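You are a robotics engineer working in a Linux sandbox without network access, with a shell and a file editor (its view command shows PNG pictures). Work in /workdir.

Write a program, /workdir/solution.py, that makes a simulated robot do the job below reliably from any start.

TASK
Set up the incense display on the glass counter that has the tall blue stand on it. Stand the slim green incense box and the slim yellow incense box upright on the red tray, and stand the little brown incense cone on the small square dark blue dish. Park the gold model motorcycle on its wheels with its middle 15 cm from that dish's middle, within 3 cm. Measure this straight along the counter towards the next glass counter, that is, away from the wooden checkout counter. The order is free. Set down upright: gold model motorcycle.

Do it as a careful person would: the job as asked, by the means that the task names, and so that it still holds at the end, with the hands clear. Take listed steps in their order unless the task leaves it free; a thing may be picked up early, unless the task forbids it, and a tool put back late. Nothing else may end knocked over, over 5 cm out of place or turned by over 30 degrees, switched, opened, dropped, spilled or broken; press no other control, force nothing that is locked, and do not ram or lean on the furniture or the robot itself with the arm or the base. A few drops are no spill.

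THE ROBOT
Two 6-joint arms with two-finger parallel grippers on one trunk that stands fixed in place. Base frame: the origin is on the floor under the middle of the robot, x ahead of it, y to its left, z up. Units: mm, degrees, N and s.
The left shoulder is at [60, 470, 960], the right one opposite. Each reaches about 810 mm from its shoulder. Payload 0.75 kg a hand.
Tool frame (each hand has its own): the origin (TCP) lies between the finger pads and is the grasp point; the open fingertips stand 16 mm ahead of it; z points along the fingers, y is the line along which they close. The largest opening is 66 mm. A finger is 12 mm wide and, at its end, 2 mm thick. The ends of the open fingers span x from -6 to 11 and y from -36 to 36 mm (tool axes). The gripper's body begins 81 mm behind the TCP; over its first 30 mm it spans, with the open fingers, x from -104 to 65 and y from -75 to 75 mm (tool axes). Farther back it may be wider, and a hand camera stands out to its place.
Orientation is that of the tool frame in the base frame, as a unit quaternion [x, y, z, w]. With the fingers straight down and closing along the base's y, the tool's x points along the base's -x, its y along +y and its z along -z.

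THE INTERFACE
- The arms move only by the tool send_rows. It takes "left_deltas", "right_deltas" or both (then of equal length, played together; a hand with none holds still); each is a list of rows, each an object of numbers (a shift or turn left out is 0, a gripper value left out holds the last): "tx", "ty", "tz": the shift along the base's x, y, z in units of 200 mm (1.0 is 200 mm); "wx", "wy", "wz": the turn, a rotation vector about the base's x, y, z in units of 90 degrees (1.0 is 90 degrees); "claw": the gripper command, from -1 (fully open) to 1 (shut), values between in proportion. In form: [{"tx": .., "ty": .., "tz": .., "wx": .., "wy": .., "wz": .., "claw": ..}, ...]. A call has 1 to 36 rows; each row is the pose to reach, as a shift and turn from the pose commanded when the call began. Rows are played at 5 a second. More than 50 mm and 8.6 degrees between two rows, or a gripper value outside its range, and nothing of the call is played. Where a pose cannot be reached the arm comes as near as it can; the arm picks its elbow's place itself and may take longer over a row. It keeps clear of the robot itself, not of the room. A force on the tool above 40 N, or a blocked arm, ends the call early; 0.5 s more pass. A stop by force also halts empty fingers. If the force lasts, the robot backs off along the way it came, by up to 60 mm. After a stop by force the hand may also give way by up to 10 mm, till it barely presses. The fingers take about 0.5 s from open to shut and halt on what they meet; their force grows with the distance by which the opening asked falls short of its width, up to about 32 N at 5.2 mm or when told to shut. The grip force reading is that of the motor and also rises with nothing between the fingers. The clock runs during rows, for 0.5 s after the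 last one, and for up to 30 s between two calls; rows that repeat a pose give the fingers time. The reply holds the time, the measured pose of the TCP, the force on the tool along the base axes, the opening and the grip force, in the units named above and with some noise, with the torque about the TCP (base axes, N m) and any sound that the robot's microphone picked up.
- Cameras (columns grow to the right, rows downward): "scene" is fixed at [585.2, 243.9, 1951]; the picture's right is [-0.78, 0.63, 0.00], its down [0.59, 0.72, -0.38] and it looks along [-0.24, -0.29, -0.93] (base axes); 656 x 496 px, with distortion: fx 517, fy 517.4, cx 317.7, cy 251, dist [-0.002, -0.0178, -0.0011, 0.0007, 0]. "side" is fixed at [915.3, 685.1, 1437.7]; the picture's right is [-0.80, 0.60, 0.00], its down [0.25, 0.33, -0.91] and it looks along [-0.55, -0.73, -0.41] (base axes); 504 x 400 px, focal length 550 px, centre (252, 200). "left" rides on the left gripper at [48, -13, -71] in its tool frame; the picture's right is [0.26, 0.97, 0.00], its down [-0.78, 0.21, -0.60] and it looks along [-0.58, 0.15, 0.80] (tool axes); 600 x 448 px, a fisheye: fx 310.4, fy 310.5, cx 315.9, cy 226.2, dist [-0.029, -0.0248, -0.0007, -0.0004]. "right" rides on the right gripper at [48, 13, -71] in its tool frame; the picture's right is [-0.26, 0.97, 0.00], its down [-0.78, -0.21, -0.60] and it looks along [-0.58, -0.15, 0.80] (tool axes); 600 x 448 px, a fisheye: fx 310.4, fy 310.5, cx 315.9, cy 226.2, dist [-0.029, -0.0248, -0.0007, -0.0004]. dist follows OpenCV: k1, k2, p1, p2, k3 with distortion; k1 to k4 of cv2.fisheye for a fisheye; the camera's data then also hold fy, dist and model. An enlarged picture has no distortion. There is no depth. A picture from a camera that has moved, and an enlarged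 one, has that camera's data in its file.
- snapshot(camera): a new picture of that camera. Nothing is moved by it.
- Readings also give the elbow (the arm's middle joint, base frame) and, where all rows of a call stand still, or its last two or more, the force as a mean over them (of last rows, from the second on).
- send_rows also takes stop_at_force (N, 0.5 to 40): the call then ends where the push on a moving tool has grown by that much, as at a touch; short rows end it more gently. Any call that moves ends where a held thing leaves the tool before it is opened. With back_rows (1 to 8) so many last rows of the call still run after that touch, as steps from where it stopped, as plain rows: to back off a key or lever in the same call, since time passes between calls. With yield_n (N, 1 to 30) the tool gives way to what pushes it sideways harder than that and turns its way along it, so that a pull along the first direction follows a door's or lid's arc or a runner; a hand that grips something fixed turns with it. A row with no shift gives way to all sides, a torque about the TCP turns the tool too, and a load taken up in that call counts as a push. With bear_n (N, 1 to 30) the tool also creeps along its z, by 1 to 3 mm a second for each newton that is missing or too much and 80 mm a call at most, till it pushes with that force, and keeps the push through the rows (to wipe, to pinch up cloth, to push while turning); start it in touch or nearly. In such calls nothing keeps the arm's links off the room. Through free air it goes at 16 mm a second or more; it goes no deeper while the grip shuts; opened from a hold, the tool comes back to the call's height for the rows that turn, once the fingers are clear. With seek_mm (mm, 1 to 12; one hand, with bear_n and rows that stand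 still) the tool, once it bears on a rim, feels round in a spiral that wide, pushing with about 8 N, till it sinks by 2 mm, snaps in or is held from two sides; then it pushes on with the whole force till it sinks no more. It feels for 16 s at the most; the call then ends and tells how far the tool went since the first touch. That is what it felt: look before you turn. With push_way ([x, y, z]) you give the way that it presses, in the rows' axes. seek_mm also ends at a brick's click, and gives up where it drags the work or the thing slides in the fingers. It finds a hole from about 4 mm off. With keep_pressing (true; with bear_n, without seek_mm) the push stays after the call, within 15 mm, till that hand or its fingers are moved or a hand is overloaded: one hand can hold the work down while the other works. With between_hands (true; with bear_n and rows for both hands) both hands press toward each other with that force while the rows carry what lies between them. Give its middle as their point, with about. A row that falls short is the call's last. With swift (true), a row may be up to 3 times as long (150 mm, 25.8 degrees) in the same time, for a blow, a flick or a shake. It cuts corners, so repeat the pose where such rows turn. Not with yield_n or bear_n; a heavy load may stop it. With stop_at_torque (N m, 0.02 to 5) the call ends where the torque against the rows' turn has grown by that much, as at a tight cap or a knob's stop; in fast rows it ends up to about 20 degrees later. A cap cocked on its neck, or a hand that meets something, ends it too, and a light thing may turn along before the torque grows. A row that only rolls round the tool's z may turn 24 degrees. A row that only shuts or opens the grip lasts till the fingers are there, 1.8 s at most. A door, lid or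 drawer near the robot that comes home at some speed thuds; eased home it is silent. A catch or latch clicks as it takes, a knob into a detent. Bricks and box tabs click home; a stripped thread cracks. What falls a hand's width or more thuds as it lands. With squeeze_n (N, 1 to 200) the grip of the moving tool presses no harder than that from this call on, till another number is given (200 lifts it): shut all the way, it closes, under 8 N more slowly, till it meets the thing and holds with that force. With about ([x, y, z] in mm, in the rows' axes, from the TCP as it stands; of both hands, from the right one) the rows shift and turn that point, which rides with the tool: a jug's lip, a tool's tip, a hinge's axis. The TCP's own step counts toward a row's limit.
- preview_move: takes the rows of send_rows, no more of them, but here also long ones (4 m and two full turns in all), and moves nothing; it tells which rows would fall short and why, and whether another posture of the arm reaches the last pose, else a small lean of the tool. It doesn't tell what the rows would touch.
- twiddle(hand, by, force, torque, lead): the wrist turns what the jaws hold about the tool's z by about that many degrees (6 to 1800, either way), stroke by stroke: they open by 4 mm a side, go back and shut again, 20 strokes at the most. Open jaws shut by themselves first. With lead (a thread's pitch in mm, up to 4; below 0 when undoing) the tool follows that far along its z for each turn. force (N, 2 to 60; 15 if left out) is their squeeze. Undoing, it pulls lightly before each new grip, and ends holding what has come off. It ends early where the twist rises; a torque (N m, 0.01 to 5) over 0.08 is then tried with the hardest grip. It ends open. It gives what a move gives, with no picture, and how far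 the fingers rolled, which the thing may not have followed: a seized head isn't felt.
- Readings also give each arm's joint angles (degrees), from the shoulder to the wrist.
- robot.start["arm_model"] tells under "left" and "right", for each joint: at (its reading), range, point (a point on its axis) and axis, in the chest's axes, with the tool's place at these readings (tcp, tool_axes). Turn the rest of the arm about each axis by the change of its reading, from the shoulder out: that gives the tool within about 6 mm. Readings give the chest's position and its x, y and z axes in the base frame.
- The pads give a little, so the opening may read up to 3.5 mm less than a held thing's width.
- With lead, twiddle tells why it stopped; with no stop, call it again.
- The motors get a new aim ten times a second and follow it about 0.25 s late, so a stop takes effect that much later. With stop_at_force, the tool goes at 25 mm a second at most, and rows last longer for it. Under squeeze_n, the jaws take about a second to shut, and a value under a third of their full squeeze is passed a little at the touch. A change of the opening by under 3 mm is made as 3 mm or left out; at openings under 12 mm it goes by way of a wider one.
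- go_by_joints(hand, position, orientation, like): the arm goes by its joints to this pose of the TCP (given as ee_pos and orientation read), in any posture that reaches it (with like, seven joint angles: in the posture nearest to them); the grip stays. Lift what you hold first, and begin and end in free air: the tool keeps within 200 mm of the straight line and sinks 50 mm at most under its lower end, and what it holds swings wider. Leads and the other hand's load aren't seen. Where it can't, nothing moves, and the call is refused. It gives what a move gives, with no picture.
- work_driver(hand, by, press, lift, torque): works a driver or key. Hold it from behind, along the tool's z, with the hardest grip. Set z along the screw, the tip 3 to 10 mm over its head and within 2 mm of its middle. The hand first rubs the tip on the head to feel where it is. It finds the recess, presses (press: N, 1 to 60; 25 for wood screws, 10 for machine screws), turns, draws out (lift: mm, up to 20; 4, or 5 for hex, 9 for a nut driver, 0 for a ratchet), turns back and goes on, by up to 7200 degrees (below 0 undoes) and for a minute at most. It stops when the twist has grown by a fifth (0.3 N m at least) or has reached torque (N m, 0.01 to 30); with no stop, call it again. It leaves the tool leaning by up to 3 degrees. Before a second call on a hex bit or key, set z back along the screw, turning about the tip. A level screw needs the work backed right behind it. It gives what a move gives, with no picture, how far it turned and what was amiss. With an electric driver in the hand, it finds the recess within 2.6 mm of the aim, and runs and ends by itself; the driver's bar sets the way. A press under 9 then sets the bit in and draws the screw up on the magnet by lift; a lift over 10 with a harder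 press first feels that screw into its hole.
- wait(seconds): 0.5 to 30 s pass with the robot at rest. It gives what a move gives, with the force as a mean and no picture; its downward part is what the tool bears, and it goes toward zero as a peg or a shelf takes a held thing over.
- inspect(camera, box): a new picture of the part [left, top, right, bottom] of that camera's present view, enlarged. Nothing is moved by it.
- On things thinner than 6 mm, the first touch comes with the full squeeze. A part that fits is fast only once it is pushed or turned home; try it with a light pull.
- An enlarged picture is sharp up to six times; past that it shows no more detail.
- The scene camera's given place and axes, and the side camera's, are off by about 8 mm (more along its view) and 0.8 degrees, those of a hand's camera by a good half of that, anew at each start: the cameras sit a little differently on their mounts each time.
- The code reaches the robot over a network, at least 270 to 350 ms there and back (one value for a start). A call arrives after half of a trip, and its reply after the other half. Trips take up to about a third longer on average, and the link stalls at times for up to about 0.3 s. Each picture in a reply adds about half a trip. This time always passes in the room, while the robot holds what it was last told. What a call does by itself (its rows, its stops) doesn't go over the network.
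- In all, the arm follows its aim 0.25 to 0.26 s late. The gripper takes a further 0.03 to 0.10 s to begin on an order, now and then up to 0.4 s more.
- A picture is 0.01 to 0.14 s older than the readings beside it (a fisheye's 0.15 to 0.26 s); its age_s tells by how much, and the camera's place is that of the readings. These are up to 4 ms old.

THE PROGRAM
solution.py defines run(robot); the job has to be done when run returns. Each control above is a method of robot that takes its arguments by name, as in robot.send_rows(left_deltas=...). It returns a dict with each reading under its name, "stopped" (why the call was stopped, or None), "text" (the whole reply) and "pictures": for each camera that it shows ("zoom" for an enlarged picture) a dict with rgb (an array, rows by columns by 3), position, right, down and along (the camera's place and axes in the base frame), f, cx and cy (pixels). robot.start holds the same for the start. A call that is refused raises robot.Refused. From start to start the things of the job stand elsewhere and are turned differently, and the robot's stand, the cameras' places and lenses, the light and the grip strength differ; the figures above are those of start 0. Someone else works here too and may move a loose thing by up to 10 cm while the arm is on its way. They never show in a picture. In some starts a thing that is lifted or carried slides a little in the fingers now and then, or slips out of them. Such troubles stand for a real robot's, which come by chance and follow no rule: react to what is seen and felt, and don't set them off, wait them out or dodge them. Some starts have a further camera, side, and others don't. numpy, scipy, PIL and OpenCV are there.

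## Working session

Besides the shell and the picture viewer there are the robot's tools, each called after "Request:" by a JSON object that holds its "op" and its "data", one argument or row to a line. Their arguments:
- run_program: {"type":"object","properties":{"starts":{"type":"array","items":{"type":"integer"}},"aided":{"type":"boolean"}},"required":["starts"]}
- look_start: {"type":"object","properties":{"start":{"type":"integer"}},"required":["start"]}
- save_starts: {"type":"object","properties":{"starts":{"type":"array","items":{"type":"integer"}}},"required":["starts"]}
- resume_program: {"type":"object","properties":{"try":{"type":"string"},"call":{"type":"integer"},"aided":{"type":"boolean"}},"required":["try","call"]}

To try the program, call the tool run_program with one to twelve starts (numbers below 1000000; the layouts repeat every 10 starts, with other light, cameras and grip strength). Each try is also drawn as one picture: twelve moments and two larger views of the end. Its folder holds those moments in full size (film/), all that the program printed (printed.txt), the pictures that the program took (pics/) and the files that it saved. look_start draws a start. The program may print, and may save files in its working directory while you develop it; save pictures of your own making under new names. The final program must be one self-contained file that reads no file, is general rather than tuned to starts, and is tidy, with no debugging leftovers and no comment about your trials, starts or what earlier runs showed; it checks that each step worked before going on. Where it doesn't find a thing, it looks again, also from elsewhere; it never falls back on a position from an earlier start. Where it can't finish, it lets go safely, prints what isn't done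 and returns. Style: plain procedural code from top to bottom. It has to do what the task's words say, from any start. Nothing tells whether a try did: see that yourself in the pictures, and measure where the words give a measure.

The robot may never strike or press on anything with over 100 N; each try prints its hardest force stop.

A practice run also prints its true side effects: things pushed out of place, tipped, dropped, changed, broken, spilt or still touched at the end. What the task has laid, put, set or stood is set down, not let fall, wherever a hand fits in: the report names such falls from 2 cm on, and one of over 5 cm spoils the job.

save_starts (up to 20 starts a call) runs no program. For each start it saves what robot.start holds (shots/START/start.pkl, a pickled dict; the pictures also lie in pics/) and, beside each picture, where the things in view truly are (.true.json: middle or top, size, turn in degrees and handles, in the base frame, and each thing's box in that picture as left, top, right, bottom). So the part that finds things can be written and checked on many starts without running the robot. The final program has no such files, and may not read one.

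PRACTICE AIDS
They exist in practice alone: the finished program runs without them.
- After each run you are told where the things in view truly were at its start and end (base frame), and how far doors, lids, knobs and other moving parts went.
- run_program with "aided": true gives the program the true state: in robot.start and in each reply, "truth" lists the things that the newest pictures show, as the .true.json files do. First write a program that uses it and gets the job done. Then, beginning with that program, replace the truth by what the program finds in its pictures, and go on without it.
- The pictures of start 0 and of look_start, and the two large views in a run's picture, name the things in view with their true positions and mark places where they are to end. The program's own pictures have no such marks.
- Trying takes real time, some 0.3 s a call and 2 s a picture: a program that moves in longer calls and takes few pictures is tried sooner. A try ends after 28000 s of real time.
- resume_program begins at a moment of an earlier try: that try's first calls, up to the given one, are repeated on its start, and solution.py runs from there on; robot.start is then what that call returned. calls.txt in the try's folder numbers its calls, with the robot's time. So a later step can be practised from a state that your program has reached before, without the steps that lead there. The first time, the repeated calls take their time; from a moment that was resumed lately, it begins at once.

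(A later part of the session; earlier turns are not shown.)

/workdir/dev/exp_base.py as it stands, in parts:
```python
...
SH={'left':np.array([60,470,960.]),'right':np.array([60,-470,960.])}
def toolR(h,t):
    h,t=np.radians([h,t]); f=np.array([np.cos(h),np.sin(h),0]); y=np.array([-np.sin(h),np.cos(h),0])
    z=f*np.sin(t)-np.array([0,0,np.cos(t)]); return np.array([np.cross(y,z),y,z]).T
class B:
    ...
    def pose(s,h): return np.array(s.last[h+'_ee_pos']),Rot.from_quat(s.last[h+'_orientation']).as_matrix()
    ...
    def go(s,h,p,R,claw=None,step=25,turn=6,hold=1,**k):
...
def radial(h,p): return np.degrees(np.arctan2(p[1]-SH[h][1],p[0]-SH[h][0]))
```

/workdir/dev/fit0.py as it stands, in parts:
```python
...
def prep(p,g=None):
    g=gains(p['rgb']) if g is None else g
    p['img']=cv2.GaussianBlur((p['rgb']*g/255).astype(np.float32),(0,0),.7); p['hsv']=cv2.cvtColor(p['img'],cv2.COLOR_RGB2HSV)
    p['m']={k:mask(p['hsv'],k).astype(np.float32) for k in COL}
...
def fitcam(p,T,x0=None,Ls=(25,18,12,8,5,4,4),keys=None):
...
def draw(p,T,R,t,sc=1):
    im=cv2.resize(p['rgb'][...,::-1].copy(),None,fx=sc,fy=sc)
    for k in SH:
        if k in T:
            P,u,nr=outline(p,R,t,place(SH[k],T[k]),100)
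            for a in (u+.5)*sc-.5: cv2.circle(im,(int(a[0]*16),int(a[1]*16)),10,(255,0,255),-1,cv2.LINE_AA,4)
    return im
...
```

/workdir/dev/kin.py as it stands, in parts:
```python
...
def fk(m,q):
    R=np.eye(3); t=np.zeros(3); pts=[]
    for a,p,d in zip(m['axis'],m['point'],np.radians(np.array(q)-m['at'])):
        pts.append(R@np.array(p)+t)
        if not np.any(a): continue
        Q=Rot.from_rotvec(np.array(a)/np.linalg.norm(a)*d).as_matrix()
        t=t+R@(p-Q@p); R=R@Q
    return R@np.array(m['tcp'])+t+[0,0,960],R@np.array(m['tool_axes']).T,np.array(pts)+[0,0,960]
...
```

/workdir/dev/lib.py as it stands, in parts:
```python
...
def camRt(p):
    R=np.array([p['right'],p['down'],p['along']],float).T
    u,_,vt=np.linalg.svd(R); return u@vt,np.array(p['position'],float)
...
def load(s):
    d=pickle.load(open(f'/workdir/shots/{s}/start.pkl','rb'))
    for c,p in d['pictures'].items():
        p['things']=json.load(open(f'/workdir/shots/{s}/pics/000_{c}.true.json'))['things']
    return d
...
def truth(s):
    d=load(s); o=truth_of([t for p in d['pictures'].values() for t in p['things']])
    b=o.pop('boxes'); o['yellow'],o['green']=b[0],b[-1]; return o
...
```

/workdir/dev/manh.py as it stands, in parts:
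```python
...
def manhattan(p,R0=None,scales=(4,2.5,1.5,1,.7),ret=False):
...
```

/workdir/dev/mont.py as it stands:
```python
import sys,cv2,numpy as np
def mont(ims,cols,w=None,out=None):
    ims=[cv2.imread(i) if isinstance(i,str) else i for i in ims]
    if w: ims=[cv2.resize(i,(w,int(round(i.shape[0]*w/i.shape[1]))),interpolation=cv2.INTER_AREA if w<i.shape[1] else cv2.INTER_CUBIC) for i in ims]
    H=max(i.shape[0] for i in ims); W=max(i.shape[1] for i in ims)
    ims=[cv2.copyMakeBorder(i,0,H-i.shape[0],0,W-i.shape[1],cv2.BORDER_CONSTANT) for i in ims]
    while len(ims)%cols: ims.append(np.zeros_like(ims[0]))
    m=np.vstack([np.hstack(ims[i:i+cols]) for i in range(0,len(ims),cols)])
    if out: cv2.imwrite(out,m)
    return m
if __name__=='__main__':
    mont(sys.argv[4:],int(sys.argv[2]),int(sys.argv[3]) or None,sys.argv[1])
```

```bash
cd /workdir/dev; cat >> lib.py <<'E'
def pic(run,n,cam):
    p=json.load(open(f'/workdir/runs/{run}/pics/{n:03d}_{cam}.json')); p['rgb']=cv2.imread(f'/workdir/runs/{run}/pics/{n:03d}_{cam}.png')[...,::-1].copy(); return p
E
ls ../runs/004_start0/pics | grep png | tr '\n' ' '; cat > a1.py <<'E'
from manh import *
from mont import mont
import sys
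run=sys.argv[1]; s=int(run.split('start')[1]); T=truth(s%10)
log=json.load(open(f'../runs/{run}/log.json'))
files=sorted(os.path.basename(f)[:-4] for f in glob.glob(f'../runs/{run}/pics/*.png')); ims=[]; out=[]
for h in ('right','left'):
    fs=[f for f in files if f.endswith(h) and not f.startswith('000')]; es=[e for e in log if e['tag']==h]
    for f,e in zip(fs,es):
        p=pic(run,int(f[:3]),h); prep(p); R0,t0=camRt(p)
        Rm,ev=manhattan(p); w=Rot.from_matrix(Rm@R0.T).as_rotvec()
        try: x,(R,t),n,med,sd=fitcam(p,T,np.r_[w,0,0,0])
        except Exception as ex: print('fail'); continue
        Rt=Rot.from_quat(e[h+'_orientation']).as_matrix(); tcp=np.array(e[h+'_ee_pos']); ex=R@R0.T@(tcp-t0)+t-tcp
        print(h[0],f[:3],np.array(e[h+'_joint angles'])[[0,1,3,4,5,6]].round().astype(int),'manh',np.degrees(w).round(1),'fit',np.degrees(x[:3]).round(1),'tool',(Rt.T@np.degrees(x[:3])).round(1),'dp',ex.round(1),'tool',(Rt.T@ex).round(1),n,'%.1f %.1f'%(np.degrees(sd[:3]).max(),sd[3:].max()))
        ims.append(draw(p,T,R,t)); out.append((h,e,x,ex,sd))
mont(ims[:12],4,420,'../v/a.png'); pickle.dump(out,open(f'../v/{run}.pkl','wb'))
E
python3 a1.py 004_start2; python3 a1.py 004_start0
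```

```text
000_left.png 000_right.png 000_scene.png 000_side.png 006_right.png 008_right.png 011_right.png 013_right.png 016_right.png 019_right.png 021_right.png 024_right.png 026_right.png 029_right.png 031_right.png 032_scene.png 033_side.png 034_zoom.png 035_zoom.png 037_right.png 040_right.png 042_right.png 045_right.png 049_left.png 051_left.png 054_left.png 056_left.png 059_left.png 061_left.png 064_left.png 066_left.png 069_left.png 071_left.png 074_left.png 075_scene.png 076_side.png 077_zoom.png 078_zoom.png 080_left.png 083_left.png 085_left.png 088_left.png r 006 [ 53  12  60   1 109  30] manh [ 1.3 -0.4  0.8] fit [ 1.4 -0.8  0.8] tool [-1.  -1.3 -0.8] dp [-0.7 -4.8 -3.1] tool [ 2.5 -4.1  3.1] 153 0.2 1.3
r 008 [52 -3 81  1 84 -1] manh [ 1.6 -0.8  0.5] fit [ 1.5 -0.7  0.3] tool [-0.4 -1.7 -0.2] dp [ 2.9 -1.8  0.8] tool [-0.5 -3.4 -0.7] 163 0.1 0.7
r 011 [ 52 -15 100   2  57  -2] manh [ 1.4 -0.5  0.1] fit [ 1.4 -0.9 -0. ] tool [-0.1 -1.6  0.1] dp [ 4.2 -1.5  1.8] tool [-2.2 -4.3 -0.7] 170 0.1 0.6
r 013 [ 67 -12  96 -31  69  52] manh [1.  0.  0.7] fit [ 0.9 -0.4  0.7] tool [-1.  -0.7 -0. ] dp [ 0.5 -5.  -2.1] tool [ 2.2 -4.9  0.8] 171 0.1 1.0
r 016 [ 40 -12  96  30  68 -48] manh [ 1.9 -1.1 -0.2] fit [ 1.6 -1.3 -0.3] tool [ 1.  -1.8 -0.5] dp [5.6 1.6 1.6] tool [-2.7 -5.4  0.1] 148 0.1 0.6
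r 018 [ 68   9  72 -17  63  28] manh [ 1.3 -0.3  0.5] fit [ 1.2 -0.3  0.8] tool [-1.  -1.  -0.2] dp [ 4.  -3.3  2.1] tool [-1.9 -5.1 -1.3] 113 0.2 1.0
r 021 [ 72  26  43 -25  94  53] manh [0.9 0.2 0.8] fit [ 1.1 -0.   1.2] tool [-1.6 -0.3 -0.5] dp [-0.6 -6.3  0.9] tool [ 1.4 -5.9 -1.9] 175 0.1 0.8
r 023 [41  6 78  2 52 -1] manh [ 1.1 -0.7  0.1] fit [ 1.6 -0.9  1. ] tool [-1.1 -1.8 -0.3] dp [ 7.9 -8.   0.8] tool [ -0.9 -11.3  -0.4] 85 0.2 1.4
r 026 [ 51   9  72 -29  64  43] manh [ 0.7 -0.2  0.6] fit [ 1.  -0.8  1. ] tool [-1.3 -1.  -0.1] dp [ 3.1 -6.8 -2.2] tool [ 0.4 -7.4  2.6] 79 0.3 2.8
r 028 [ 32   8  73  28  63 -40] manh [ 1.5 -1.6  0. ] fit [ 1.5 -1.6 -0.1] tool [ 0.7 -2.  -0.6] dp [ 6.4 -1.4  1.4] tool [-1.9 -6.5 -0.3] 111 0.2 1.0
r 031 [38 31 41  3 58 -2] manh [ 1.1 -1.4  0.2] fit [ 0.5 -1.  -0.1] tool [ 0.3 -1.1 -0.2] dp [ 1.3 -3.   6.1] tool [-4.1 -3.  -4.7] 20 1.6 11.4
r 037 [ 46  39  26 -24  71  30] manh [ 0.5 -0.3  0.4] fit [-0.3 -0.8 -0.1] tool [ 0.4 -0.6 -0.4] dp [-1.1 -0.7  3.5] tool [-1.8 -0.4 -3.3] 22 1.8 13.2
r 040 [ 47  44  14 -18  82  22] manh [ 0.8 -0.6  0.7] fit [ 0.2 -0.2 -0.2] tool [ 0.  -0.3  0.2] dp [ 4.  -1.4  5.2] tool [-5.9 -2.8 -1.5] 34 0.9 7.1
r 042 [ 42 -20 113  -8  30  14] manh [ 1.1 -1.  -0. ] fit [ 1.  -1.  -0.3] tool [ 0.  -1.4  0.3] dp [ 3.  -4.7  2.3] tool [-2.1 -5.4 -1.7] 100 0.2 0.6
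r 045 [ 49   6  69 -20  95  38] manh [ 0.9 -0.3  1. ] fit [ 0.8 -0.5  0.9] tool [-1.  -0.7 -0.5] dp [-0.6 -6.  -0.6] tool [ 1.7 -5.7  1. ] 129 0.1 0.5
l 049 [ 53  12  55   0 113  30] manh [-1.7 -0.4  0.5] fit [-1.8  0.4  0.5] tool [ 1.8 -0.4 -0.5] dp [-5.4 -7.2  3.7] tool [ 2.1 -8.7 -3.7] 133 0.3 2.3
l 051 [53 -2 76  0 87  0] manh [-1.8  0.6  0.7] fit [-1.8  0.4  0.3] tool [ 1.2 -1.2 -0.8] dp [-10.1  -4.9   4.4] tool [  0.7 -11.1  -4.8] 151 0.2 1.6
l 054 [ 53 -15  96   1  60  -1] manh [-2.   0.8  0.6] fit [-1.9  0.6  0.5] tool [ 1.  -1.2 -1.4] dp [-11.4  -2.9   6.6] tool [ -0.6 -10.9  -7.9] 147 0.2 1.5
l 056 [ 67 -10  91 -30  72  50] manh [-1.9  1.1 -0. ] fit [-2.   0.8  0.1] tool [ 1.6  0.1 -1.5] dp [-7.2 -6.7  4. ] tool [ 1.  -8.6 -6. ] 175 0.2 1.3
l 059 [ 40 -11  92  28  70 -46] manh [-1.7  0.6  0.7] fit [-1.6  0.6  0.7] tool [ 0.2 -1.6 -1. ] dp [-11.2   1.2   7.5] tool [ -2.8 -11.1  -7.2] 166 0.2 1.5
l 061 [ 69  10  68 -17  66  27] manh [-2.   0.9  0.2] fit [-1.9  1.1  0.3] tool [ 1.5 -0.5 -1.6] dp [-9.4 -4.9  6.8] tool [ -1.6 -10.1  -7.4] 183 0.1 0.7
l 064 [ 72  31  31 -26 100  50] manh [-1.9  0.8  0.3] fit [-1.9  0.8  0. ] tool [ 1.7  0.4 -1. ] dp [-5.8 -7.   4.7] tool [ 1.1 -8.1 -6. ] 219 0.1 0.7
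l 066 [42  7 73  1 56  0] manh [-2.1  0.2  0.2] fit [-1.6  0.2  0.6] tool [ 0.6 -0.9 -1.3] dp [-9.7 -6.8  7.6] tool [ -3.2 -11.7  -7.3] 125 0.5 3.5
l 069 [ 52  10  68 -28  67  42] manh [-2.1 -0.2  0. ] fit [-1.3  0.5  0.8] tool [ 0.4  0.2 -1.5] dp [ -7.8 -12.2   8.6] tool [ -2.5 -13.6  -9.5] 73 0.5 3.2
l 071 [ 33   9  69  26  65 -37] manh [-1.7  0.5  0.7] fit [-1.7  0.4  0.5] tool [ 0.4 -1.4 -1.1] dp [-9.2 -0.   7.8] tool [-2.9 -8.6 -7.9] 122 0.2 1.2
l 074 [39 37 28  1 66 -1] manh [-2.   0.5  0.2] fit [-2.3 -0.7  0.9] tool [ 0.2 -2.  -1.5] dp [-18.3  -0.7   7.1] tool [  3.5 -12.3 -14.8] 26 1.7 11.7
l 080 [ 45  44  14 -19  76  22] manh [-2.1  0.6 -0.4] fit [-1.9 -0.7  0.6] tool [ 0.5 -1.3 -1.5] dp [-3.1 -9.9 -1.4] tool [  0.7 -10.3   1.3] 17 2.7 19.5
l 082 [ 45  44  14 -17  78  20] manh [-1.4  0.9 -0.3] fit [-1.9 -0.3  0.6] tool [ 0.7 -1.  -1.6] dp [-15.4  -3.9   1. ] tool [  7.9  -9.4 -10.1] 27 1.6 10.2
l 085 [ 38 -20 113   0  26   5] manh [-2.   0.5  0.6] fit [-2.1  1.3  0.6] tool [ 0.7 -0.2 -2.5] dp [-8.6  2.9 14.7] tool [ -8.4  -3.9 -14.6] 83 0.2 1.6
l 088 [ 48   5  68 -21  92  36] manh [-1.9 -0.2 -0.1] fit [-2.2  0.2 -0.3] tool [ 2.2 -0.1 -0.6] dp [-2.1 -5.9  1.2] tool [ 0.5 -5.9 -2.4] 106 0.3 2.0
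r 006 [ 53  14  54   1 113  30] manh [-2.1 -0.3  0.7] fit [-2.2 -0.7  0.6] tool [ 2.3  0.2 -0.6] dp [-0.4 -1.3  3.7] tool [ 1.  -1.  -3.7] 108 0.2 1.6
r 008 [52 -2 77  1 86 -1] manh [-2.2 -0.9  0.9] fit [-2.  -0.5  1.1] tool [ 1.2  1.4 -1.5] dp [ 0.8 -5.7  2.6] tool [ 3.  -4.  -3.8] 154 0.1 0.5
r 011 [ 52 -15  97   2  60  -2] manh [-2.4 -0.7  1.1] fit [-2.3 -0.7  1.1] tool [ 0.8  1.4 -2.1] dp [-0.2 -4.7 -0.3] tool [ 3.2 -2.6 -2.3] 155 0.1 0.5
r 013 [ 67 -11  93 -30  71  51] manh [-2.3 -1.3  0.1] fit [-2.5 -1.3  0.1] tool [ 2.1 -0.4 -1.9] dp [ 0.3 -1.6  3.3] tool [-2.  -1.6 -2.7] 130 0.1 0.5
r 016 [ 40 -11  93  29  71 -47] manh [-1.7 -0.7  1.7] fit [-2.1 -0.4  1.9] tool [-0.7  2.1 -1.8] dp [-0.3 -5.8 -1.2] tool [ 5.2 -0.4 -2.8] 126 0.1 0.7
r 019 [ 69  10  68 -16  66  27] manh [-2.1 -1.1  0.5] fit [-2.1 -1.3  0.3] tool [ 1.7  0.5 -1.8] dp [-0.3 -4.5  1.3] tool [ 1.8 -3.  -3.1] 136 0.1 0.6
r 021 [ 72  29  34 -26  99  51] manh [-2.  -1.1 -0.1] fit [-2.1 -1.  -0.2] tool [ 2.1 -0.5 -1. ] dp [-1.3 -2.   3. ] tool [ 0.  -1.6 -3.5] 200 0.1 0.6
r 024 [41  7 74  2 56 -2] manh [-2.6 -0.9  0.6] fit [-2.5 -0.6  0.9] tool [ 1.   1.3 -2.2] dp [-2.2 -2.3 -2.6] tool [ 4.1 -0.2 -0.3] 114 0.1 1.1
r 026 [ 51  10  69 -28  66  42] manh [-2.5 -0.8  0.2] fit [-2.1 -1.   0.2] tool [ 1.5 -0.5 -1.7] dp [-3.1 -3.9  1.2] tool [ 1.9 -3.1 -3.6] 79 0.4 3.3
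r 029 [ 33   9  69  27  66 -38] manh [-2.2 -0.2  1.6] fit [-2.2 -0.3  1.8] tool [-0.5  1.9 -2.1] dp [-1.  -3.9 -3.8] tool [ 5.5 -0.7 -0.2] 119 0.1 1.0
r 031 [39 34 33  2 63 -2] manh [-2.6 -0.2  0.4] fit [-2.4 -0.4  0.6] tool [ 1.   1.3 -2. ] dp [-8.2 -4.6  0.5] tool [ 5.7  1.8 -7.3] 25 1.8 15.5
r 037 [ 46  45  13 -22  78  25] manh [-2.1 -0.1 -0.2] fit [-2.6 -0.8 -0.7] tool [ 2.3  0.  -1.6] dp [-10.   -0.6  -1.3] tool [ 7.3  2.3 -6.5] 28 1.4 7.2
r 040 [ 46  46  12 -20  79  23] manh [-2.2 -0.1  0.1] fit [-2.6 -0.5 -0.6] tool [ 2.2  0.4 -1.5] dp [-7.9 -1.  -1.4] tool [ 6.4  1.6 -4.8] 31 0.9 5.1
r 042 [ 40 -20 113  -8  26  16] manh [-2.7 -0.5  1.1] fit [-2.8 -0.4  1.1] tool [ 0.4  1.2 -2.7] dp [-0.7 -0.2 -3.3] tool [ 3.3 -0.1  1. ] 89 0.3 2.3
r 045 [ 48   6  68 -23  93  39] manh [-2.4 -0.3  0.5] fit [-2.8 -0.5 -0.3] tool [ 2.8 -0.3 -0.8] dp [-2.9  4.7  4.7] tool [ 0.1  4.1 -6. ] 67 0.6 5.5
l 049 [ 53  12  54   0 114  30] manh [-0.3 -3.3  0.1] fit [ 0.  -3.7  0.1] tool [-1.5 -3.4 -0.1] dp [ 1.8 -8.5 -3.3] tool [-4.9 -7.1  3.4] 147 0.2 1.3
l 051 [53 -2 76  1 87  0] manh [-0.4 -3.9 -0.1] fit [-0.4 -3.9 -0.3] tool [-2.6 -2.6  1.3] dp [ 3.8 -9.4 -1.1] tool [-8.9 -2.5  4.2] 150 0.2 1.2
l 054 [ 52 -15  96   2  60  -1] manh [-0.3 -3.6 -0.1] fit [-0.3 -4.  -0.4] tool [-2.1 -2.6  2.2] dp [ 1.2 -9.2  3.2] tool [-8.3 -4.5  2.6] 160 0.1 1.2
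l 056 [ 67 -11  91 -30  72  50] manh [-0.5 -3.1 -2. ] fit [-0.4 -3.7 -1.8] tool [ 0.5 -3.6  1.9] dp [-1.2 -8.6  4. ] tool [-3.8 -8.6 -2. ] 160 0.1 1.2
l 059 [ 40 -11  92  28  71 -46] manh [ 0.1 -3.7  1.1] fit [ 0.1 -3.5  1. ] tool [-3.3 -0.3  1.5] dp [ 3.3 -8.2 -0. ] tool [-6.6  2.3  5.5] 173 0.1 1.1
l 061 [ 69  11  66 -17  67  27] manh [-0.9 -3.1 -1. ] fit [-0.9 -3.7 -1.1] tool [-0.7 -3.3  2.1] dp [-2.8 -9.6  3.6] tool [-5.8 -8.9  0.2] 166 0.1 1.0
l 064 [ 72  31  29 -26 102  49] manh [-0.6 -3.3 -1. ] fit [-0.7 -3.4 -0.9] tool [ 0.3 -3.5  0.8] dp [-0.5 -7.2  3.4] tool [-2.8 -7.1 -2.3] 205 0.1 0.5
l 066 [42  7 73  1 57  0] manh [ 0.1 -3.5 -0.6] fit [ 0.3 -3.8 -0.1] tool [-1.9 -2.6  2.1] dp [ 0.7 -8.4  5.6] tool [-8.3 -5.8  0.2] 81 0.2 1.3
l 069 [ 52  10  67 -28  68  41] manh [ 0.2 -3.2 -2. ] fit [ 0.9 -3.6 -1.1] tool [-0.4 -3.3  2. ] dp [-4.8 -9.6 10.8] tool [ -5.7 -10.4  -9.5] 39 0.5 4.2
l 071 [ 33  10  68  26  66 -37] manh [ 0.5 -3.2  1.2] fit [ 0.5 -3.4  1. ] tool [-3.  -0.9  1.7] dp [ 4.1 -7.4  1.8] tool [-7.3  0.9  4.6] 119 0.2 1.2
l 074 [39 35 30  2 65 -1] manh [ 0.2 -3.4 -0.1] fit [ 0.3 -3.8  0.5] tool [-2.1 -2.7  1.7] dp [-0.2 -6.6  7.1] tool [-8.  -5.3 -1.5] 29 1.3 12.1
l 080 [ 45  44  14 -19  76  22] manh [ 1.1 -3.1 -0.4] fit [ 1.  -3.2 -0.2] tool [-1.1 -2.7  1.7] dp [-0.6 -6.9  6.1] tool [-5.8 -6.8 -2.5] 23 2.2 13.1
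l 083 [ 45  45  13 -18  77  21] manh [ 0.5 -3.2 -0.5] fit [ 0.3 -3.9 -0.5] tool [-0.7 -3.5  1.5] dp [-0.4 -5.5  9.5] tool [-8.2 -5.3 -5.2] 25 2.1 12.4
l 085 [ 37 -19 112   0  25   5] manh [ 0.5 -3.4 -0.8] fit [ 1.  -3.4 -0.8] tool [-0.4 -2.1  2.9] dp [-1.1 -5.4 15. ] tool [-13.8  -6.4  -4.9] 43 0.3 2.3
l 088 [ 47   5  68 -22  92  36] manh [ 0.4 -3.5 -1.6] fit [ 0.9 -3.2 -1.4] tool [-0.7 -3.2  1.4] dp [ 3.9 -5.9  7.5] tool [-7.5 -4.4 -5.5] 81 0.8 4.7
```

View /workdir/v/a.png

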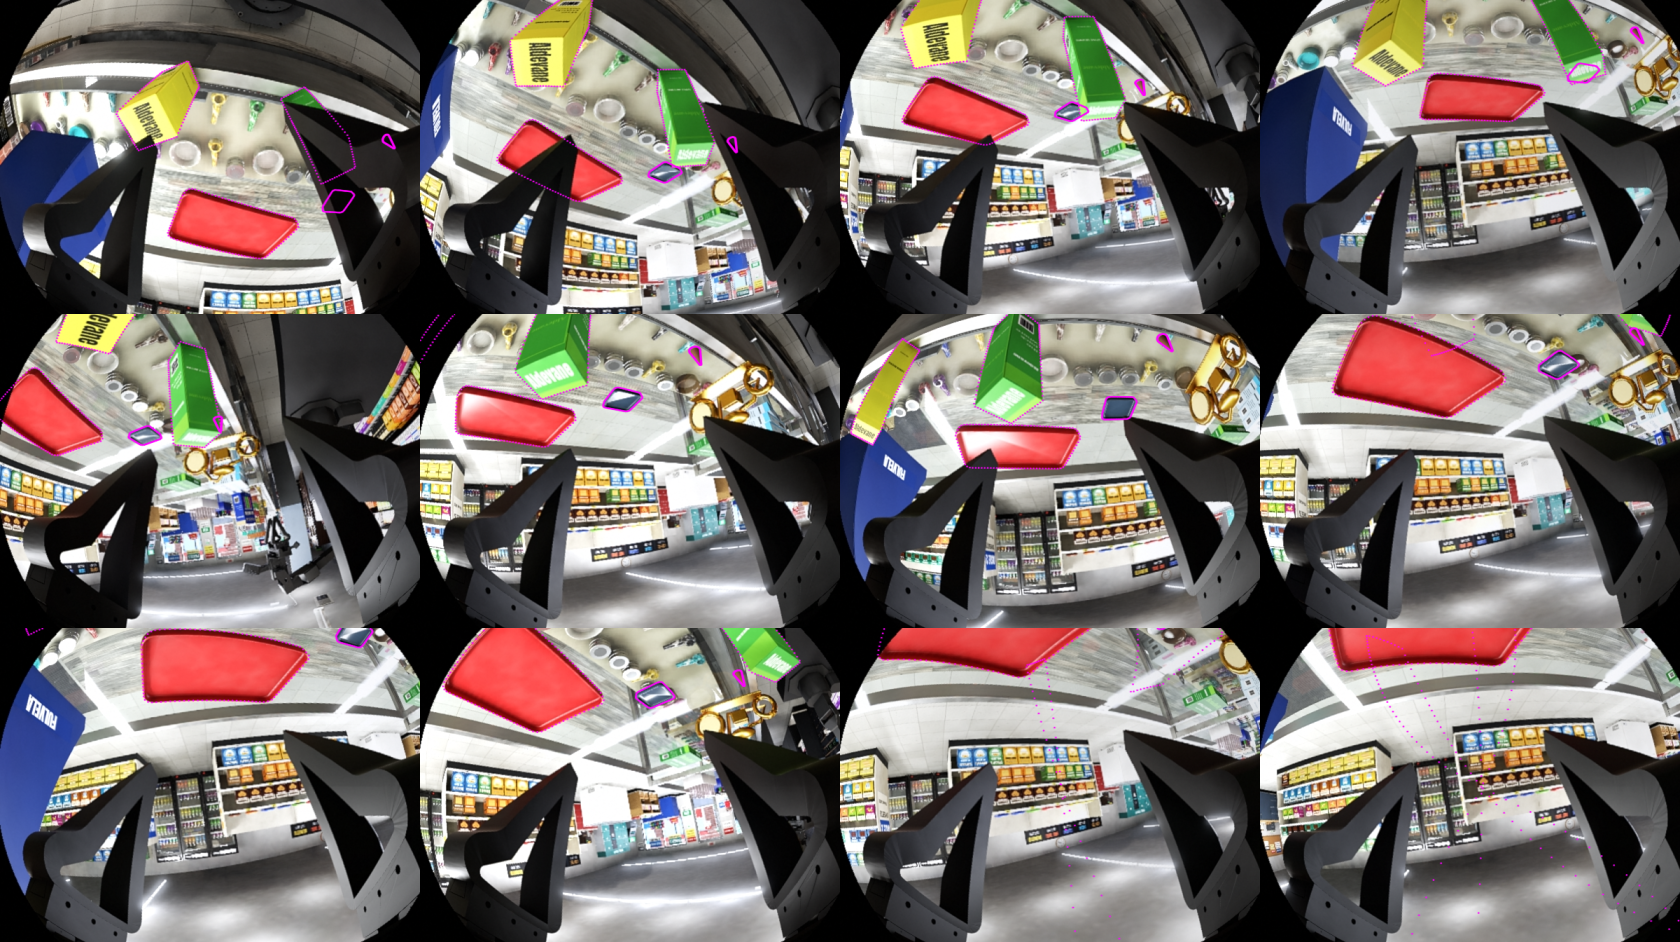

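```bash
cd /workdir/dev; cat > a2.py <<'E'
from lib import *
from kin import fk
import sys
M=load(0)['arm_model']
for run in sys.argv[1:]:
  D=pickle.load(open(f'../v/{run}.pkl','rb'))
  for h in ('right','left'):
    d=[o for o in D if o[0]==h and o[4][3:].max()<2.4]
    for mode in ('joints+cam','joints+cam+base','joints+cam+sag'):
        def res(x,raw=False):
            o=[]
            for _,e,xx,ex,sd in d:
                q=np.array(e[h+'_joint angles']); p0,R0,pts=fk(M[h],q); dq=np.insert(x[:6],2,0)
                if 'sag' in mode:
                    rad=lambda a,b: np.hypot(*(b-pts[1])[:2])-np.hypot(*(a-pts[1])[:2])
                    dq[1]+=x[12]*(rad(pts[1],pts[5])-400)/300; dq[3]+=x[13]*(rad(pts[3],pts[5])-280)/300;  dq[5]+=x[14]*(rad(pts[5],p0)-100)/200
                p1,R1,_=fk(M[h],q+dq)
                p1=p1+R1@x[6:9]; R1=R1@Rot.from_rotvec(x[9:12],degrees=True).as_matrix()
                if 'base' in mode:
                    Q=Rot.from_rotvec(x[12:15],degrees=True).as_matrix(); p1=Q@(p1-pts[1])+pts[1]+x[15:18]; R1=Q@R1
                o.append(np.r_[(Rot.from_matrix(R1@R0.T).as_rotvec(degrees=True)-np.degrees(xx[:3]))/.2,(p1-p0-ex)/1.])
            if raw: return np.array(o)*[.2,.2,.2,1,1,1]
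            return np.r_[np.ravel(o),x[:6]/3,x[6:9]/5,x[9:12]/.5,x[12:15]/2,x[15:]/10]
        r=least_squares(res,np.zeros(18)); print(run,h,mode,len(d),r.x.round(1),'rms',res(r.x,True).std(0))
E
python3 a2.py 004_start0 004_start2; cd ..; python3 dev/mont.py v/a.png 2 700 runs/004_start0/pics/03[45]_zoom.png runs/004_start2/pics/07[78]_zoom.png
```

```text
004_start0 right joints+cam 10 [ 0.3  1.  -1.1 -1.8  1.9 -1.   0.8  1.  -4.7 -0.3 -0.4 -0.   0.   0.   0.   0.   0.   0. ] rms [0.13 0.13 0.11 0.62 0.96 0.92]
004_start0 right joints+cam+base 10 [ 0.4  0.5 -0.6 -1.8  1.8 -0.8  2.7  1.9 -4.2 -0.1 -0.5 -0.  -0.1  0.2  0.2  4.2  0.6  2. ] rms [0.1  0.11 0.12 0.51 0.52 0.58]
004_start0 right joints+cam+sag 10 [ 0.3  1.  -1.1 -1.8  1.9 -1.   0.9  1.3 -5.  -0.3 -0.4 -0.  -0.3 -0.2 -0.1  0.   0.   0. ] rms [0.13 0.12 0.11 0.6  1.03 0.54]
004_start0 left joints+cam 10 [ 1.5 -0.3  0.5 -2.2 -2.7  0.2 -1.5  1.3  2.  -1.  -0.1 -0.   0.   0.   0.   0.   0.   0. ] rms [0.19 0.14 0.17 1.   1.45 2.99]
004_start0 left joints+cam+base 10 [ 0.6  0.3  0.2 -1.9 -3.   0.  -3.5  2.9  3.9 -0.3 -0.2 -0.   0.5 -0.6 -0.3 -6.7  2.9  3.1] rms [0.19 0.18 0.09 0.67 0.84 1.8 ]
004_start0 left joints+cam+sag 10 [ 1.6 -0.4  0.7 -2.2 -2.8  0.2 -1.7  1.8  2.1 -1.  -0.1 -0.   0.4  1.7  0.2  0.   0.   0. ] rms [0.28 0.2  0.17 1.04 1.51 2.12]
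004_start2 right joints+cam 11 [-0.2 -0.7  0.3  0.9 -1.  -0.7  2.4 -6.9  3.7  0.3 -0.2 -0.   0.   0.   0.   0.   0.   0. ] rms [0.16 0.16 0.29 1.22 1.45 1.31]
004_start2 right joints+cam+base 11 [-0.3 -0.1 -0.3  0.7 -0.9 -1.   0.4 -7.7  3.3  0.2 -0.2 -0.   0.2  0.2 -0.1 -5.8 -0.4 -1.4] rms [0.18 0.17 0.29 1.13 1.14 0.9 ]
004_start2 right joints+cam+sag 11 [-0.2 -0.7  0.3  0.9 -1.  -0.7  2.4 -7.   3.9  0.3 -0.2 -0.   0.1  0.3  0.2  0.   0.   0. ] rms [0.18 0.15 0.29 1.24 1.45 1.19]
004_start2 left joints+cam 10 [-0.2 -1.   0.7  1.3 -0.9  0.7 -0.4 -7.4 -2.   0.2  0.1 -0.   0.   0.   0.   0.   0.   0. ] rms [0.09 0.34 0.2  1.08 2.   3.  ]
004_start2 left joints+cam+base 10 [-0.2  0.8 -0.6  1.1 -0.9  0.6 -4.5 -8.5 -1.3  0.2  0.4 -0.  -0.7 -0.3  0.1 -6.9  7.4 -2. ] rms [0.08 0.3  0.22 0.77 1.23 1.81]
004_start2 left joints+cam+sag 10 [-0.1 -1.1  0.8  1.3 -0.8  0.7 -0.4 -6.4 -1.2  0.1  0.2 -0.   0.8  1.4  1.   0.   0.   0. ] rms [0.17 0.37 0.19 1.01 2.13 1.9 ]
```

View /workdir/v/a.png

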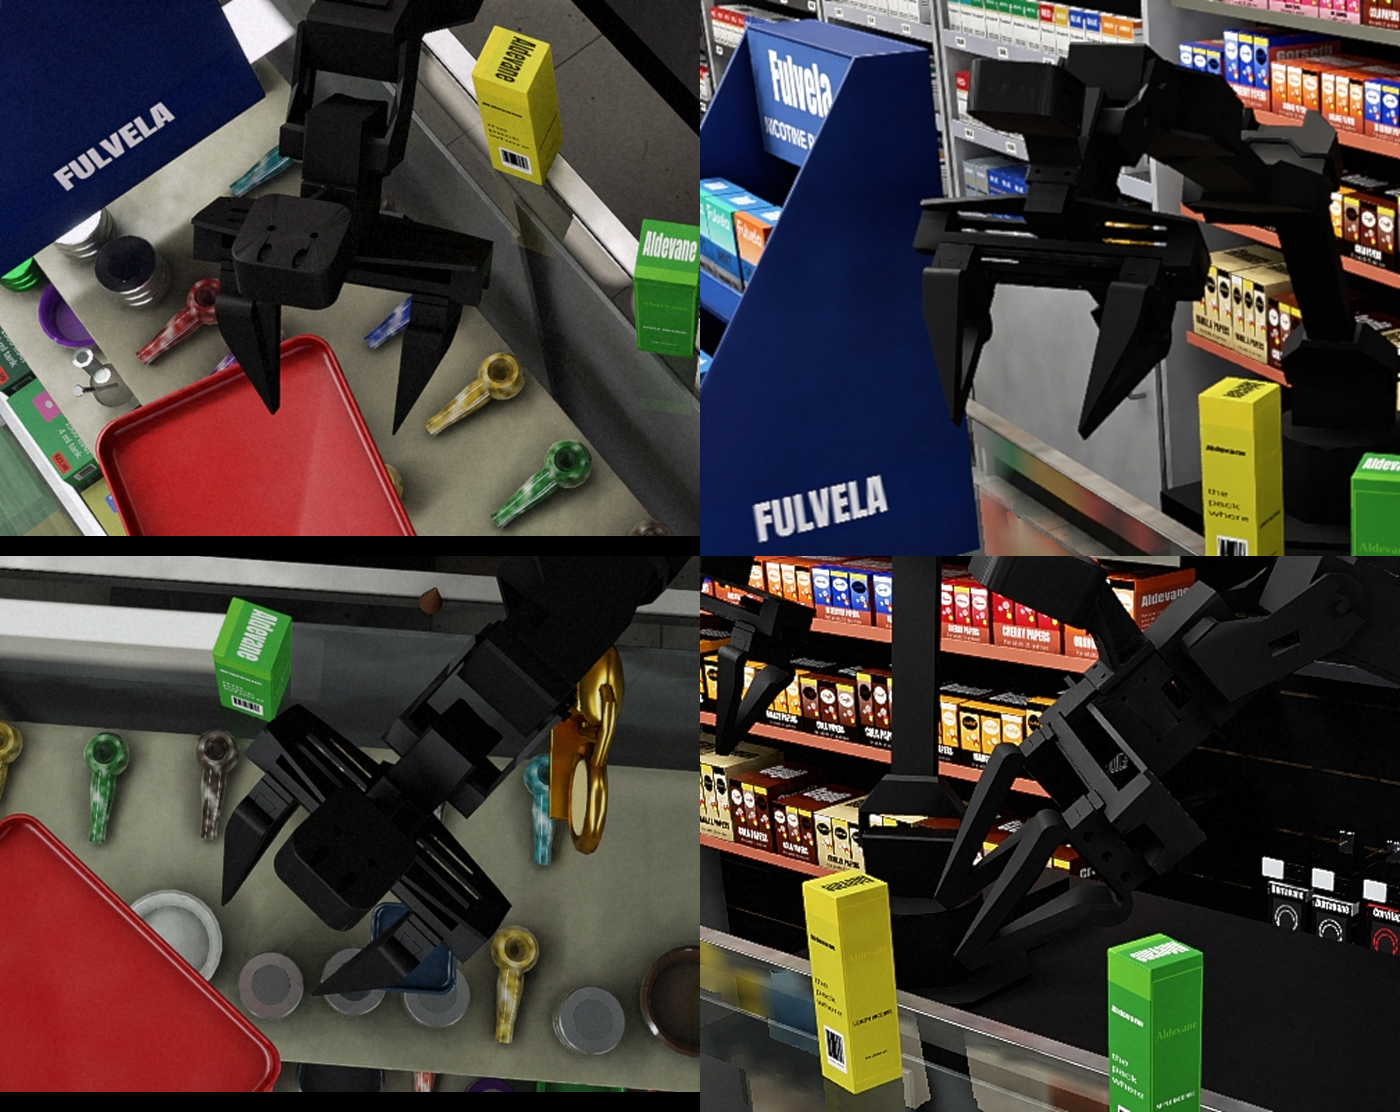

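```bash
cd /workdir; cat >> dev/exp_base.py <<'E'
def rz(a): c,s=np.cos(a),np.sin(a); return np.array([[c,-s,0],[s,c,0],[0,0,1]])
def ry(a): c,s=np.cos(a),np.sin(a); return np.array([[c,0,s],[0,1,0],[-s,0,c]])
L1=np.hypot(59.55,300); A1=np.arctan2(59.55,300)
def ik(h,p,R):
    w=p-200*R[:,2]-SH[h]; q1=np.arctan2(w[1],w[0]); d=np.linalg.norm(w); e=np.arctan2(np.hypot(*w[:2]),w[2])
    a=np.arccos(np.clip((L1**2+d*d-300**2)/(2*L1*d),-1,1)); b=np.arccos(np.clip((300**2+d*d-L1**2)/(600*d),-1,1))
    q2=e-a-A1; q3=e+b-q2; M=(rz(q1)@ry(q2+q3)).T@R
    return np.degrees([q1,q2,q3,np.arctan2(M[1,2],M[0,2]),np.arccos(M[2,2]),np.arctan2(M[2,1],-M[2,0])])
def fk(h,q):
    q=np.radians(q); R=rz(q[0])@ry(q[1]); p=SH[h]+R@[59.55,0,300]; R=R@ry(q[2]); p=p+R@[0,0,300]; R=R@rz(q[3])@ry(q[4])@rz(q[5]); return p+200*R[:,2],R
E
cat dev/exp_base.py - > solution.py <<'E'
def run(robot):
    b=B(robot); out=[]
    import io,contextlib
    with contextlib.redirect_stdout(io.StringIO()):
      for h,sg in (('right',1),('left',-1)):
        p,R=b.pose(h); b.go(h,p+[0,0,30],R)
      b.go('left',[300,400,1170],toolR(-15,0))
      for h,sg in (('right',1),('left',-1)):
        for (x,y,z,t) in [(300,-150,1160,40),(540,-80,1150,45)]:
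            p=np.array([x,y*sg,z],float); R=toolR(radial(h,p),t); b.go(h,p,R); q0=ik(h,p,R)
            for d in [3,0,-3,-2.5,-2,-1.5,-1,-.5,0,.25,.5,.75,1,1.25,1.5,1.25,0,0,-.5,-3,0]:
                q=q0+d*np.array([1,-1,1,1,1,1]); b.go(h,*fk(h,q)); out.append([sg,x,d,*q,*ik(h,*b.pose(h)),*b.last[h+'_wrist_force'],b.last['time_s']])
        b.go(h,[280,-330*sg,1170],toolR(15*sg,0))
    np.save('fr.npy',out)
E
```

```text
(no output)
```

Request:
{"op": "run_program", "data": {
  "starts": [0,13]
}}

```text
start 0: the program ran to its end; ended at 141 s after 93 calls; force stops 0; side effects: none; picture: runs/005_start0/film.png
truly, at the start (base frame, mm): incense box middle [339.0, -208.0, 1005.0], turned 29.0 degrees; rolling tray top [646.0, -81.0, 939.0], turned 77.0 degrees; incense box middle [346.0, -37.0, 1005.0], turned 131.0 degrees; incense cone middle [360.0, 167.0, 951.0], turned 28.0 degrees; incense dish top [526.0, 130.0, 939.0], turned 180.0 degrees; gold motorcycle ornament middle [394.0, 281.0, 980.0], turned 180.0 degrees; far case glass top top [595.0, -185.0, 935.0], turned 90.0 degrees; incense dish middle [526.0, 130.0, 939.0], turned 180.0 degrees; rolling paper box middle [430.0, 514.0, 1000.0], turned 92.0 degrees; rolling paper box middle [430.0, 514.0, 974.0], turned 90.0 degrees; rolling tray middle [646.0, -81.0, 944.0], turned 77.0 degrees; rolling paper box middle [430.0, 514.0, 948.0], turned 84.0 degrees; glass pipe middle [461.0, 134.0, 729.0], turned 86.0 degrees; glass pipe middle [454.0, 230.0, 729.0], turned 89.0 degrees; pouch pack middle [561.0, -418.0, 1147.0], turned 90.0 degrees; glass pipe middle [466.0, -57.0, 729.0], turned 89.0 degrees
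truly, at the end (base frame, mm): incense box middle [339.0, -208.0, 1005.0], turned 29.0 degrees; rolling tray top [646.0, -81.0, 939.0], turned 77.0 degrees; incense box middle [346.0, -37.0, 1005.0], turned 131.0 degrees; incense cone middle [360.0, 167.0, 951.0], turned 28.0 degrees; incense dish top [526.0, 130.0, 939.0], turned 180.0 degrees; gold motorcycle ornament middle [394.0, 281.0, 980.0], turned 180.0 degrees; far case glass top top [595.0, -185.0, 935.0], turned 90.0 degrees; blue counter display middle [590.0, -470.0, 1110.0], turned 90.0 degrees; pouch pack middle [561.0, -418.0, 1147.0], turned 90.0 degrees; rolling paper box middle [430.0, 514.0, 1000.0], turned 92.0 degrees; rolling paper box middle [430.0, 514.0, 974.0], turned 90.0 degrees; pouch pack middle [562.0, -476.0, 1147.0], turned 90.0 degrees; rolling paper box middle [430.0, 514.0, 948.0], turned 84.0 degrees; pouch pack middle [561.0, -535.0, 1147.0], turned 90.0 degrees; pouch pack middle [627.0, -418.0, 1062.0], turned 90.0 degrees; pouch pack middle [627.0, -476.0, 1062.0], turned 90.0 degrees

start 13: the program ran to its end; ended at 133 s after 93 calls; force stops 0; side effects: none; picture: runs/005_start13/film.png
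truly, at the start (base frame, mm): incense box middle [384.0, -152.0, 1005.0], turned 59.0 degrees; rolling tray top [699.0, -127.0, 939.0], turned 157.0 degrees; incense box middle [364.0, 40.0, 1005.0], turned 27.0 degrees; incense cone middle [553.0, 90.0, 951.0], turned 152.0 degrees; incense dish top [636.0, 131.0, 939.0], turned 180.0 degrees; gold motorcycle ornament middle [446.0, 305.0, 980.0], turned 180.0 degrees; far case glass top top [595.0, -185.0, 935.0], turned 90.0 degrees; rolling paper box middle [430.0, 501.0, 1000.0], turned 92.0 degrees; rolling paper box middle [430.0, 501.0, 974.0], turned 90.0 degrees; rolling paper box middle [430.0, 501.0, 948.0], turned 84.0 degrees; incense dish middle [636.0, 131.0, 939.0], turned 180.0 degrees; glass pipe middle [466.0, -57.0, 729.0], turned 89.0 degrees; pouch pack middle [561.0, -418.0, 1147.0], turned 90.0 degrees
truly, at the end (base frame, mm): incense box middle [384.0, -152.0, 1005.0], turned 59.0 degrees; rolling tray top [699.0, -127.0, 939.0], turned 157.0 degrees; incense box middle [364.0, 40.0, 1005.0], turned 27.0 degrees; incense cone middle [553.0, 90.0, 951.0], turned 152.0 degrees; incense dish top [636.0, 131.0, 939.0], turned 180.0 degrees; gold motorcycle ornament middle [446.0, 305.0, 980.0], turned 180.0 degrees; far case glass top top [595.0, -185.0, 935.0], turned 90.0 degrees; rolling paper box middle [430.0, 501.0, 1000.0], turned 92.0 degrees; blue counter display middle [590.0, -470.0, 1110.0], turned 90.0 degrees; pouch pack middle [561.0, -418.0, 1147.0], turned 90.0 degrees; rolling paper box middle [430.0, 501.0, 974.0], turned 90.0 degrees; rolling paper box middle [430.0, 501.0, 948.0], turned 84.0 degrees; pouch pack middle [562.0, -476.0, 1147.0], turned 90.0 degrees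; pouch pack middle [561.0, -535.0, 1147.0], turned 90.0 degrees; pouch pack middle [627.0, -418.0, 1062.0], turned 90.0 degrees; pouch pack middle [627.0, -476.0, 1062.0], turned 90.0 degrees
```

```bash
cd /workdir; python3 -c "
import numpy as np
np.set_printoptions(precision=2,suppress=True,linewidth=170)
a=np.load('runs/005_start0/fr.npy'); sg=np.array([1,-1,1,1,1,1])
for r in a[:42]: print('%5.2f'%r[2],(r[3:9]-r[9:15])*sg,r[15:18])
for run in ['005_start0','005_start13']:
    a=np.load(f'runs/{run}/fr.npy'); e=((a[:,3:9]-a[:,9:15])*sg).reshape(4,21,6)
    for k in range(4):
        up=e[k,[7,8,12,13,14]].mean(0); dn=e[k,[1,2,19]].mean(0); print(run,k,'half',(up-dn)/2,'mid',(up+dn)/2*sg)
"
```

```text
 3.00 [ 1.1   0.37 -0.69 -1.79  0.46  1.92] [ 7.3 11.2  6.6]
 0.00 [ 0.85 -0.7  -1.25 -1.97  0.03  1.52] [-6.7 -8.7 -9.9]
-3.00 [ 1.   -0.53 -1.01 -2.75 -0.28  2.15] [-8.9 -8.4 -9.5]
-2.50 [ 1.15  0.02 -0.44 -2.21  0.2   2.18] [1.9 1.1 1.9]
-2.00 [ 1.23  0.56 -0.25 -2.58  0.35  2.3 ] [7.8 8.7 6.6]
-1.50 [ 0.93  0.7  -0.41 -2.19  0.29  1.85] [ 9.6 10.5  6.5]
-1.00 [ 0.79  0.77 -0.32 -1.61  0.32  1.47] [ 9.6 10.3  7.5]
-0.50 [ 1.24  0.63 -0.43 -2.2   0.33  2.37] [ 9.5 10.7  7.1]
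 0.00 [ 1.01  0.6  -0.62 -1.8   0.54  1.78] [10.6 10.7  8.6]
 0.25 [ 0.9   0.84 -0.33 -1.84  0.21  1.77] [7.3 8.6 3. ]
 0.50 [ 0.91  0.51 -0.5  -1.54  0.41  1.49] [ 9.2 10.2  6.5]
 0.75 [ 1.12  0.56 -0.51 -2.32  0.2   2.23] [ 6.8 11.2  8. ]
 1.00 [ 1.17  0.66 -0.41 -2.12  0.04  2.22] [6.1 8.  2.9]
 1.25 [ 1.1   0.5  -0.52 -2.03  0.19  2.01] [8.5 9.8 7.7]
 1.50 [ 0.92  0.56 -0.46 -1.75  0.11  1.65] [7.9 9.6 4.9]
 1.25 [ 0.86  0.36 -0.65 -1.98  0.06  1.49] [ 6.9 10.4  9.3]
 0.00 [ 0.63 -0.96 -1.68 -1.87  0.22  1.45] [-7.6 -9.6 -9.1]
 0.00 [ 0.63 -0.96 -1.68 -1.87  0.22  1.45] [-7.7 -8.1 -8.1]
-0.50 [ 1.15 -0.57 -1.07 -2.68 -0.36  2.19] [-8.1 -9.1 -8.3]
-3.00 [ 0.95 -0.71 -1.21 -2.5  -0.18  1.94] [-9.2 -8.8 -8.4]
 0.00 [ 1.65  0.51 -0.57 -2.59  0.33  3.01] [ 8.7 10.   6.7]
 3.00 [ 0.8   1.06 -2.4  -1.86  1.48  1.53] [12.3 10.6  2.8]
 0.00 [ 0.61 -0.83 -2.5  -1.9   0.48  1.16] [-20.1 -14.8 -11.7]
-3.00 [ 0.7  -0.34 -1.66 -2.54  0.25  1.58] [-22.8 -15.4 -12.7]
-2.50 [ 0.77  0.33 -1.4  -1.99  0.87  1.6 ] [2.5 1.8 1.5]
-2.00 [ 0.84  0.87 -0.97 -1.96  0.73  1.64] [15.1 10.9  8.2]
-1.50 [ 0.83  1.24 -2.24 -1.94  1.31  1.56] [19.8 14.1  7.2]
-1.00 [ 0.96  1.2  -2.21 -2.35  1.47  1.77] [24.1 17.5  9.5]
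-0.50 [ 0.66  1.48 -1.91 -1.54  1.17  1.3 ] [14.8 10.2  3.3]
 0.00 [ 0.81  1.41 -1.91 -1.73  1.27  1.76] [24.5 18.3 11.5]
 0.25 [ 0.79  1.44 -1.83 -1.7   1.32  1.37] [23.2 18.7 10.4]
 0.50 [ 0.73  1.16 -2.14 -1.79  1.52  1.48] [23.4 18.9 10.5]
 0.75 [ 0.65  0.97 -2.69 -1.73  1.83  1.27] [23.8 19.8 11.7]
 1.00 [ 0.74  1.07 -2.3  -2.05  1.24  1.43] [ 6.8  5.1 -2.1]
 1.25 [ 0.85  1.22 -2.27 -1.91  1.32  1.51] [ 7.   5.5 -1.3]
 1.50 [ 0.85  1.18 -2.44 -1.97  1.37  1.5 ] [10.9  7.9  1. ]
 1.25 [ 0.66  0.97 -2.59 -2.25  1.04  1.59] [9.8 8.3 1.3]
 0.00 [ 0.77 -0.37 -3.87 -2.3   1.6   1.46] [-11.1  -8.   -9.6]
 0.00 [ 0.77 -0.37 -3.68 -2.1   1.58  1.42] [-10.8  -8.7 -12.3]
-0.50 [ 0.62 -0.83 -3.46 -2.04  1.15  1.32] [-16.6 -11.8 -10.5]
-3.00 [ 0.73 -1.54 -4.08 -2.37  1.56  1.46] [-20.2 -14.8 -12.1]
 0.00 [ 0.78  1.04 -2.34 -1.94  1.31  1.65] [22.4 16.3  9.7]
005_start0 0 half [0.08 0.62 0.33 0.21 0.19 0.07] mid [ 1.01  0.03 -0.82 -2.19  0.05  1.94]
005_start0 1 half [0.05 1.09 0.29 0.21 0.25 0.05] mid [ 0.73 -0.18 -2.46 -2.06  1.02  1.45]
005_start0 2 half [0.11 0.69 0.36 0.19 0.24 0.11] mid [-0.62 -0.25  0.18  1.37 -0.69 -1.18]
005_start0 3 half [0.08 1.14 0.41 0.17 0.16 0.01] mid [-0.36 -0.96 -0.16  1.19 -0.37 -0.7 ]
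005_start13 0 half [-0.04  0.78  0.28  0.41  0.28 -0.09] mid [ 1.11  0.38 -3.42 -2.37  2.29  2.22]
005_start13 1 half [0.12 1.31 0.42 0.15 0.07 0.07] mid [ 0.68  0.76 -6.35 -2.    3.97  1.6 ]
005_start13 2 half [0.06 0.78 0.5  0.16 0.25 0.09] mid [-0.59 -0.24  0.17  1.23 -0.73 -1.07]
005_start13 3 half [0.11 1.21 0.57 0.21 0.   0.1 ] mid [-0.38 -0.58 -1.19  1.16  0.15 -0.73]
```

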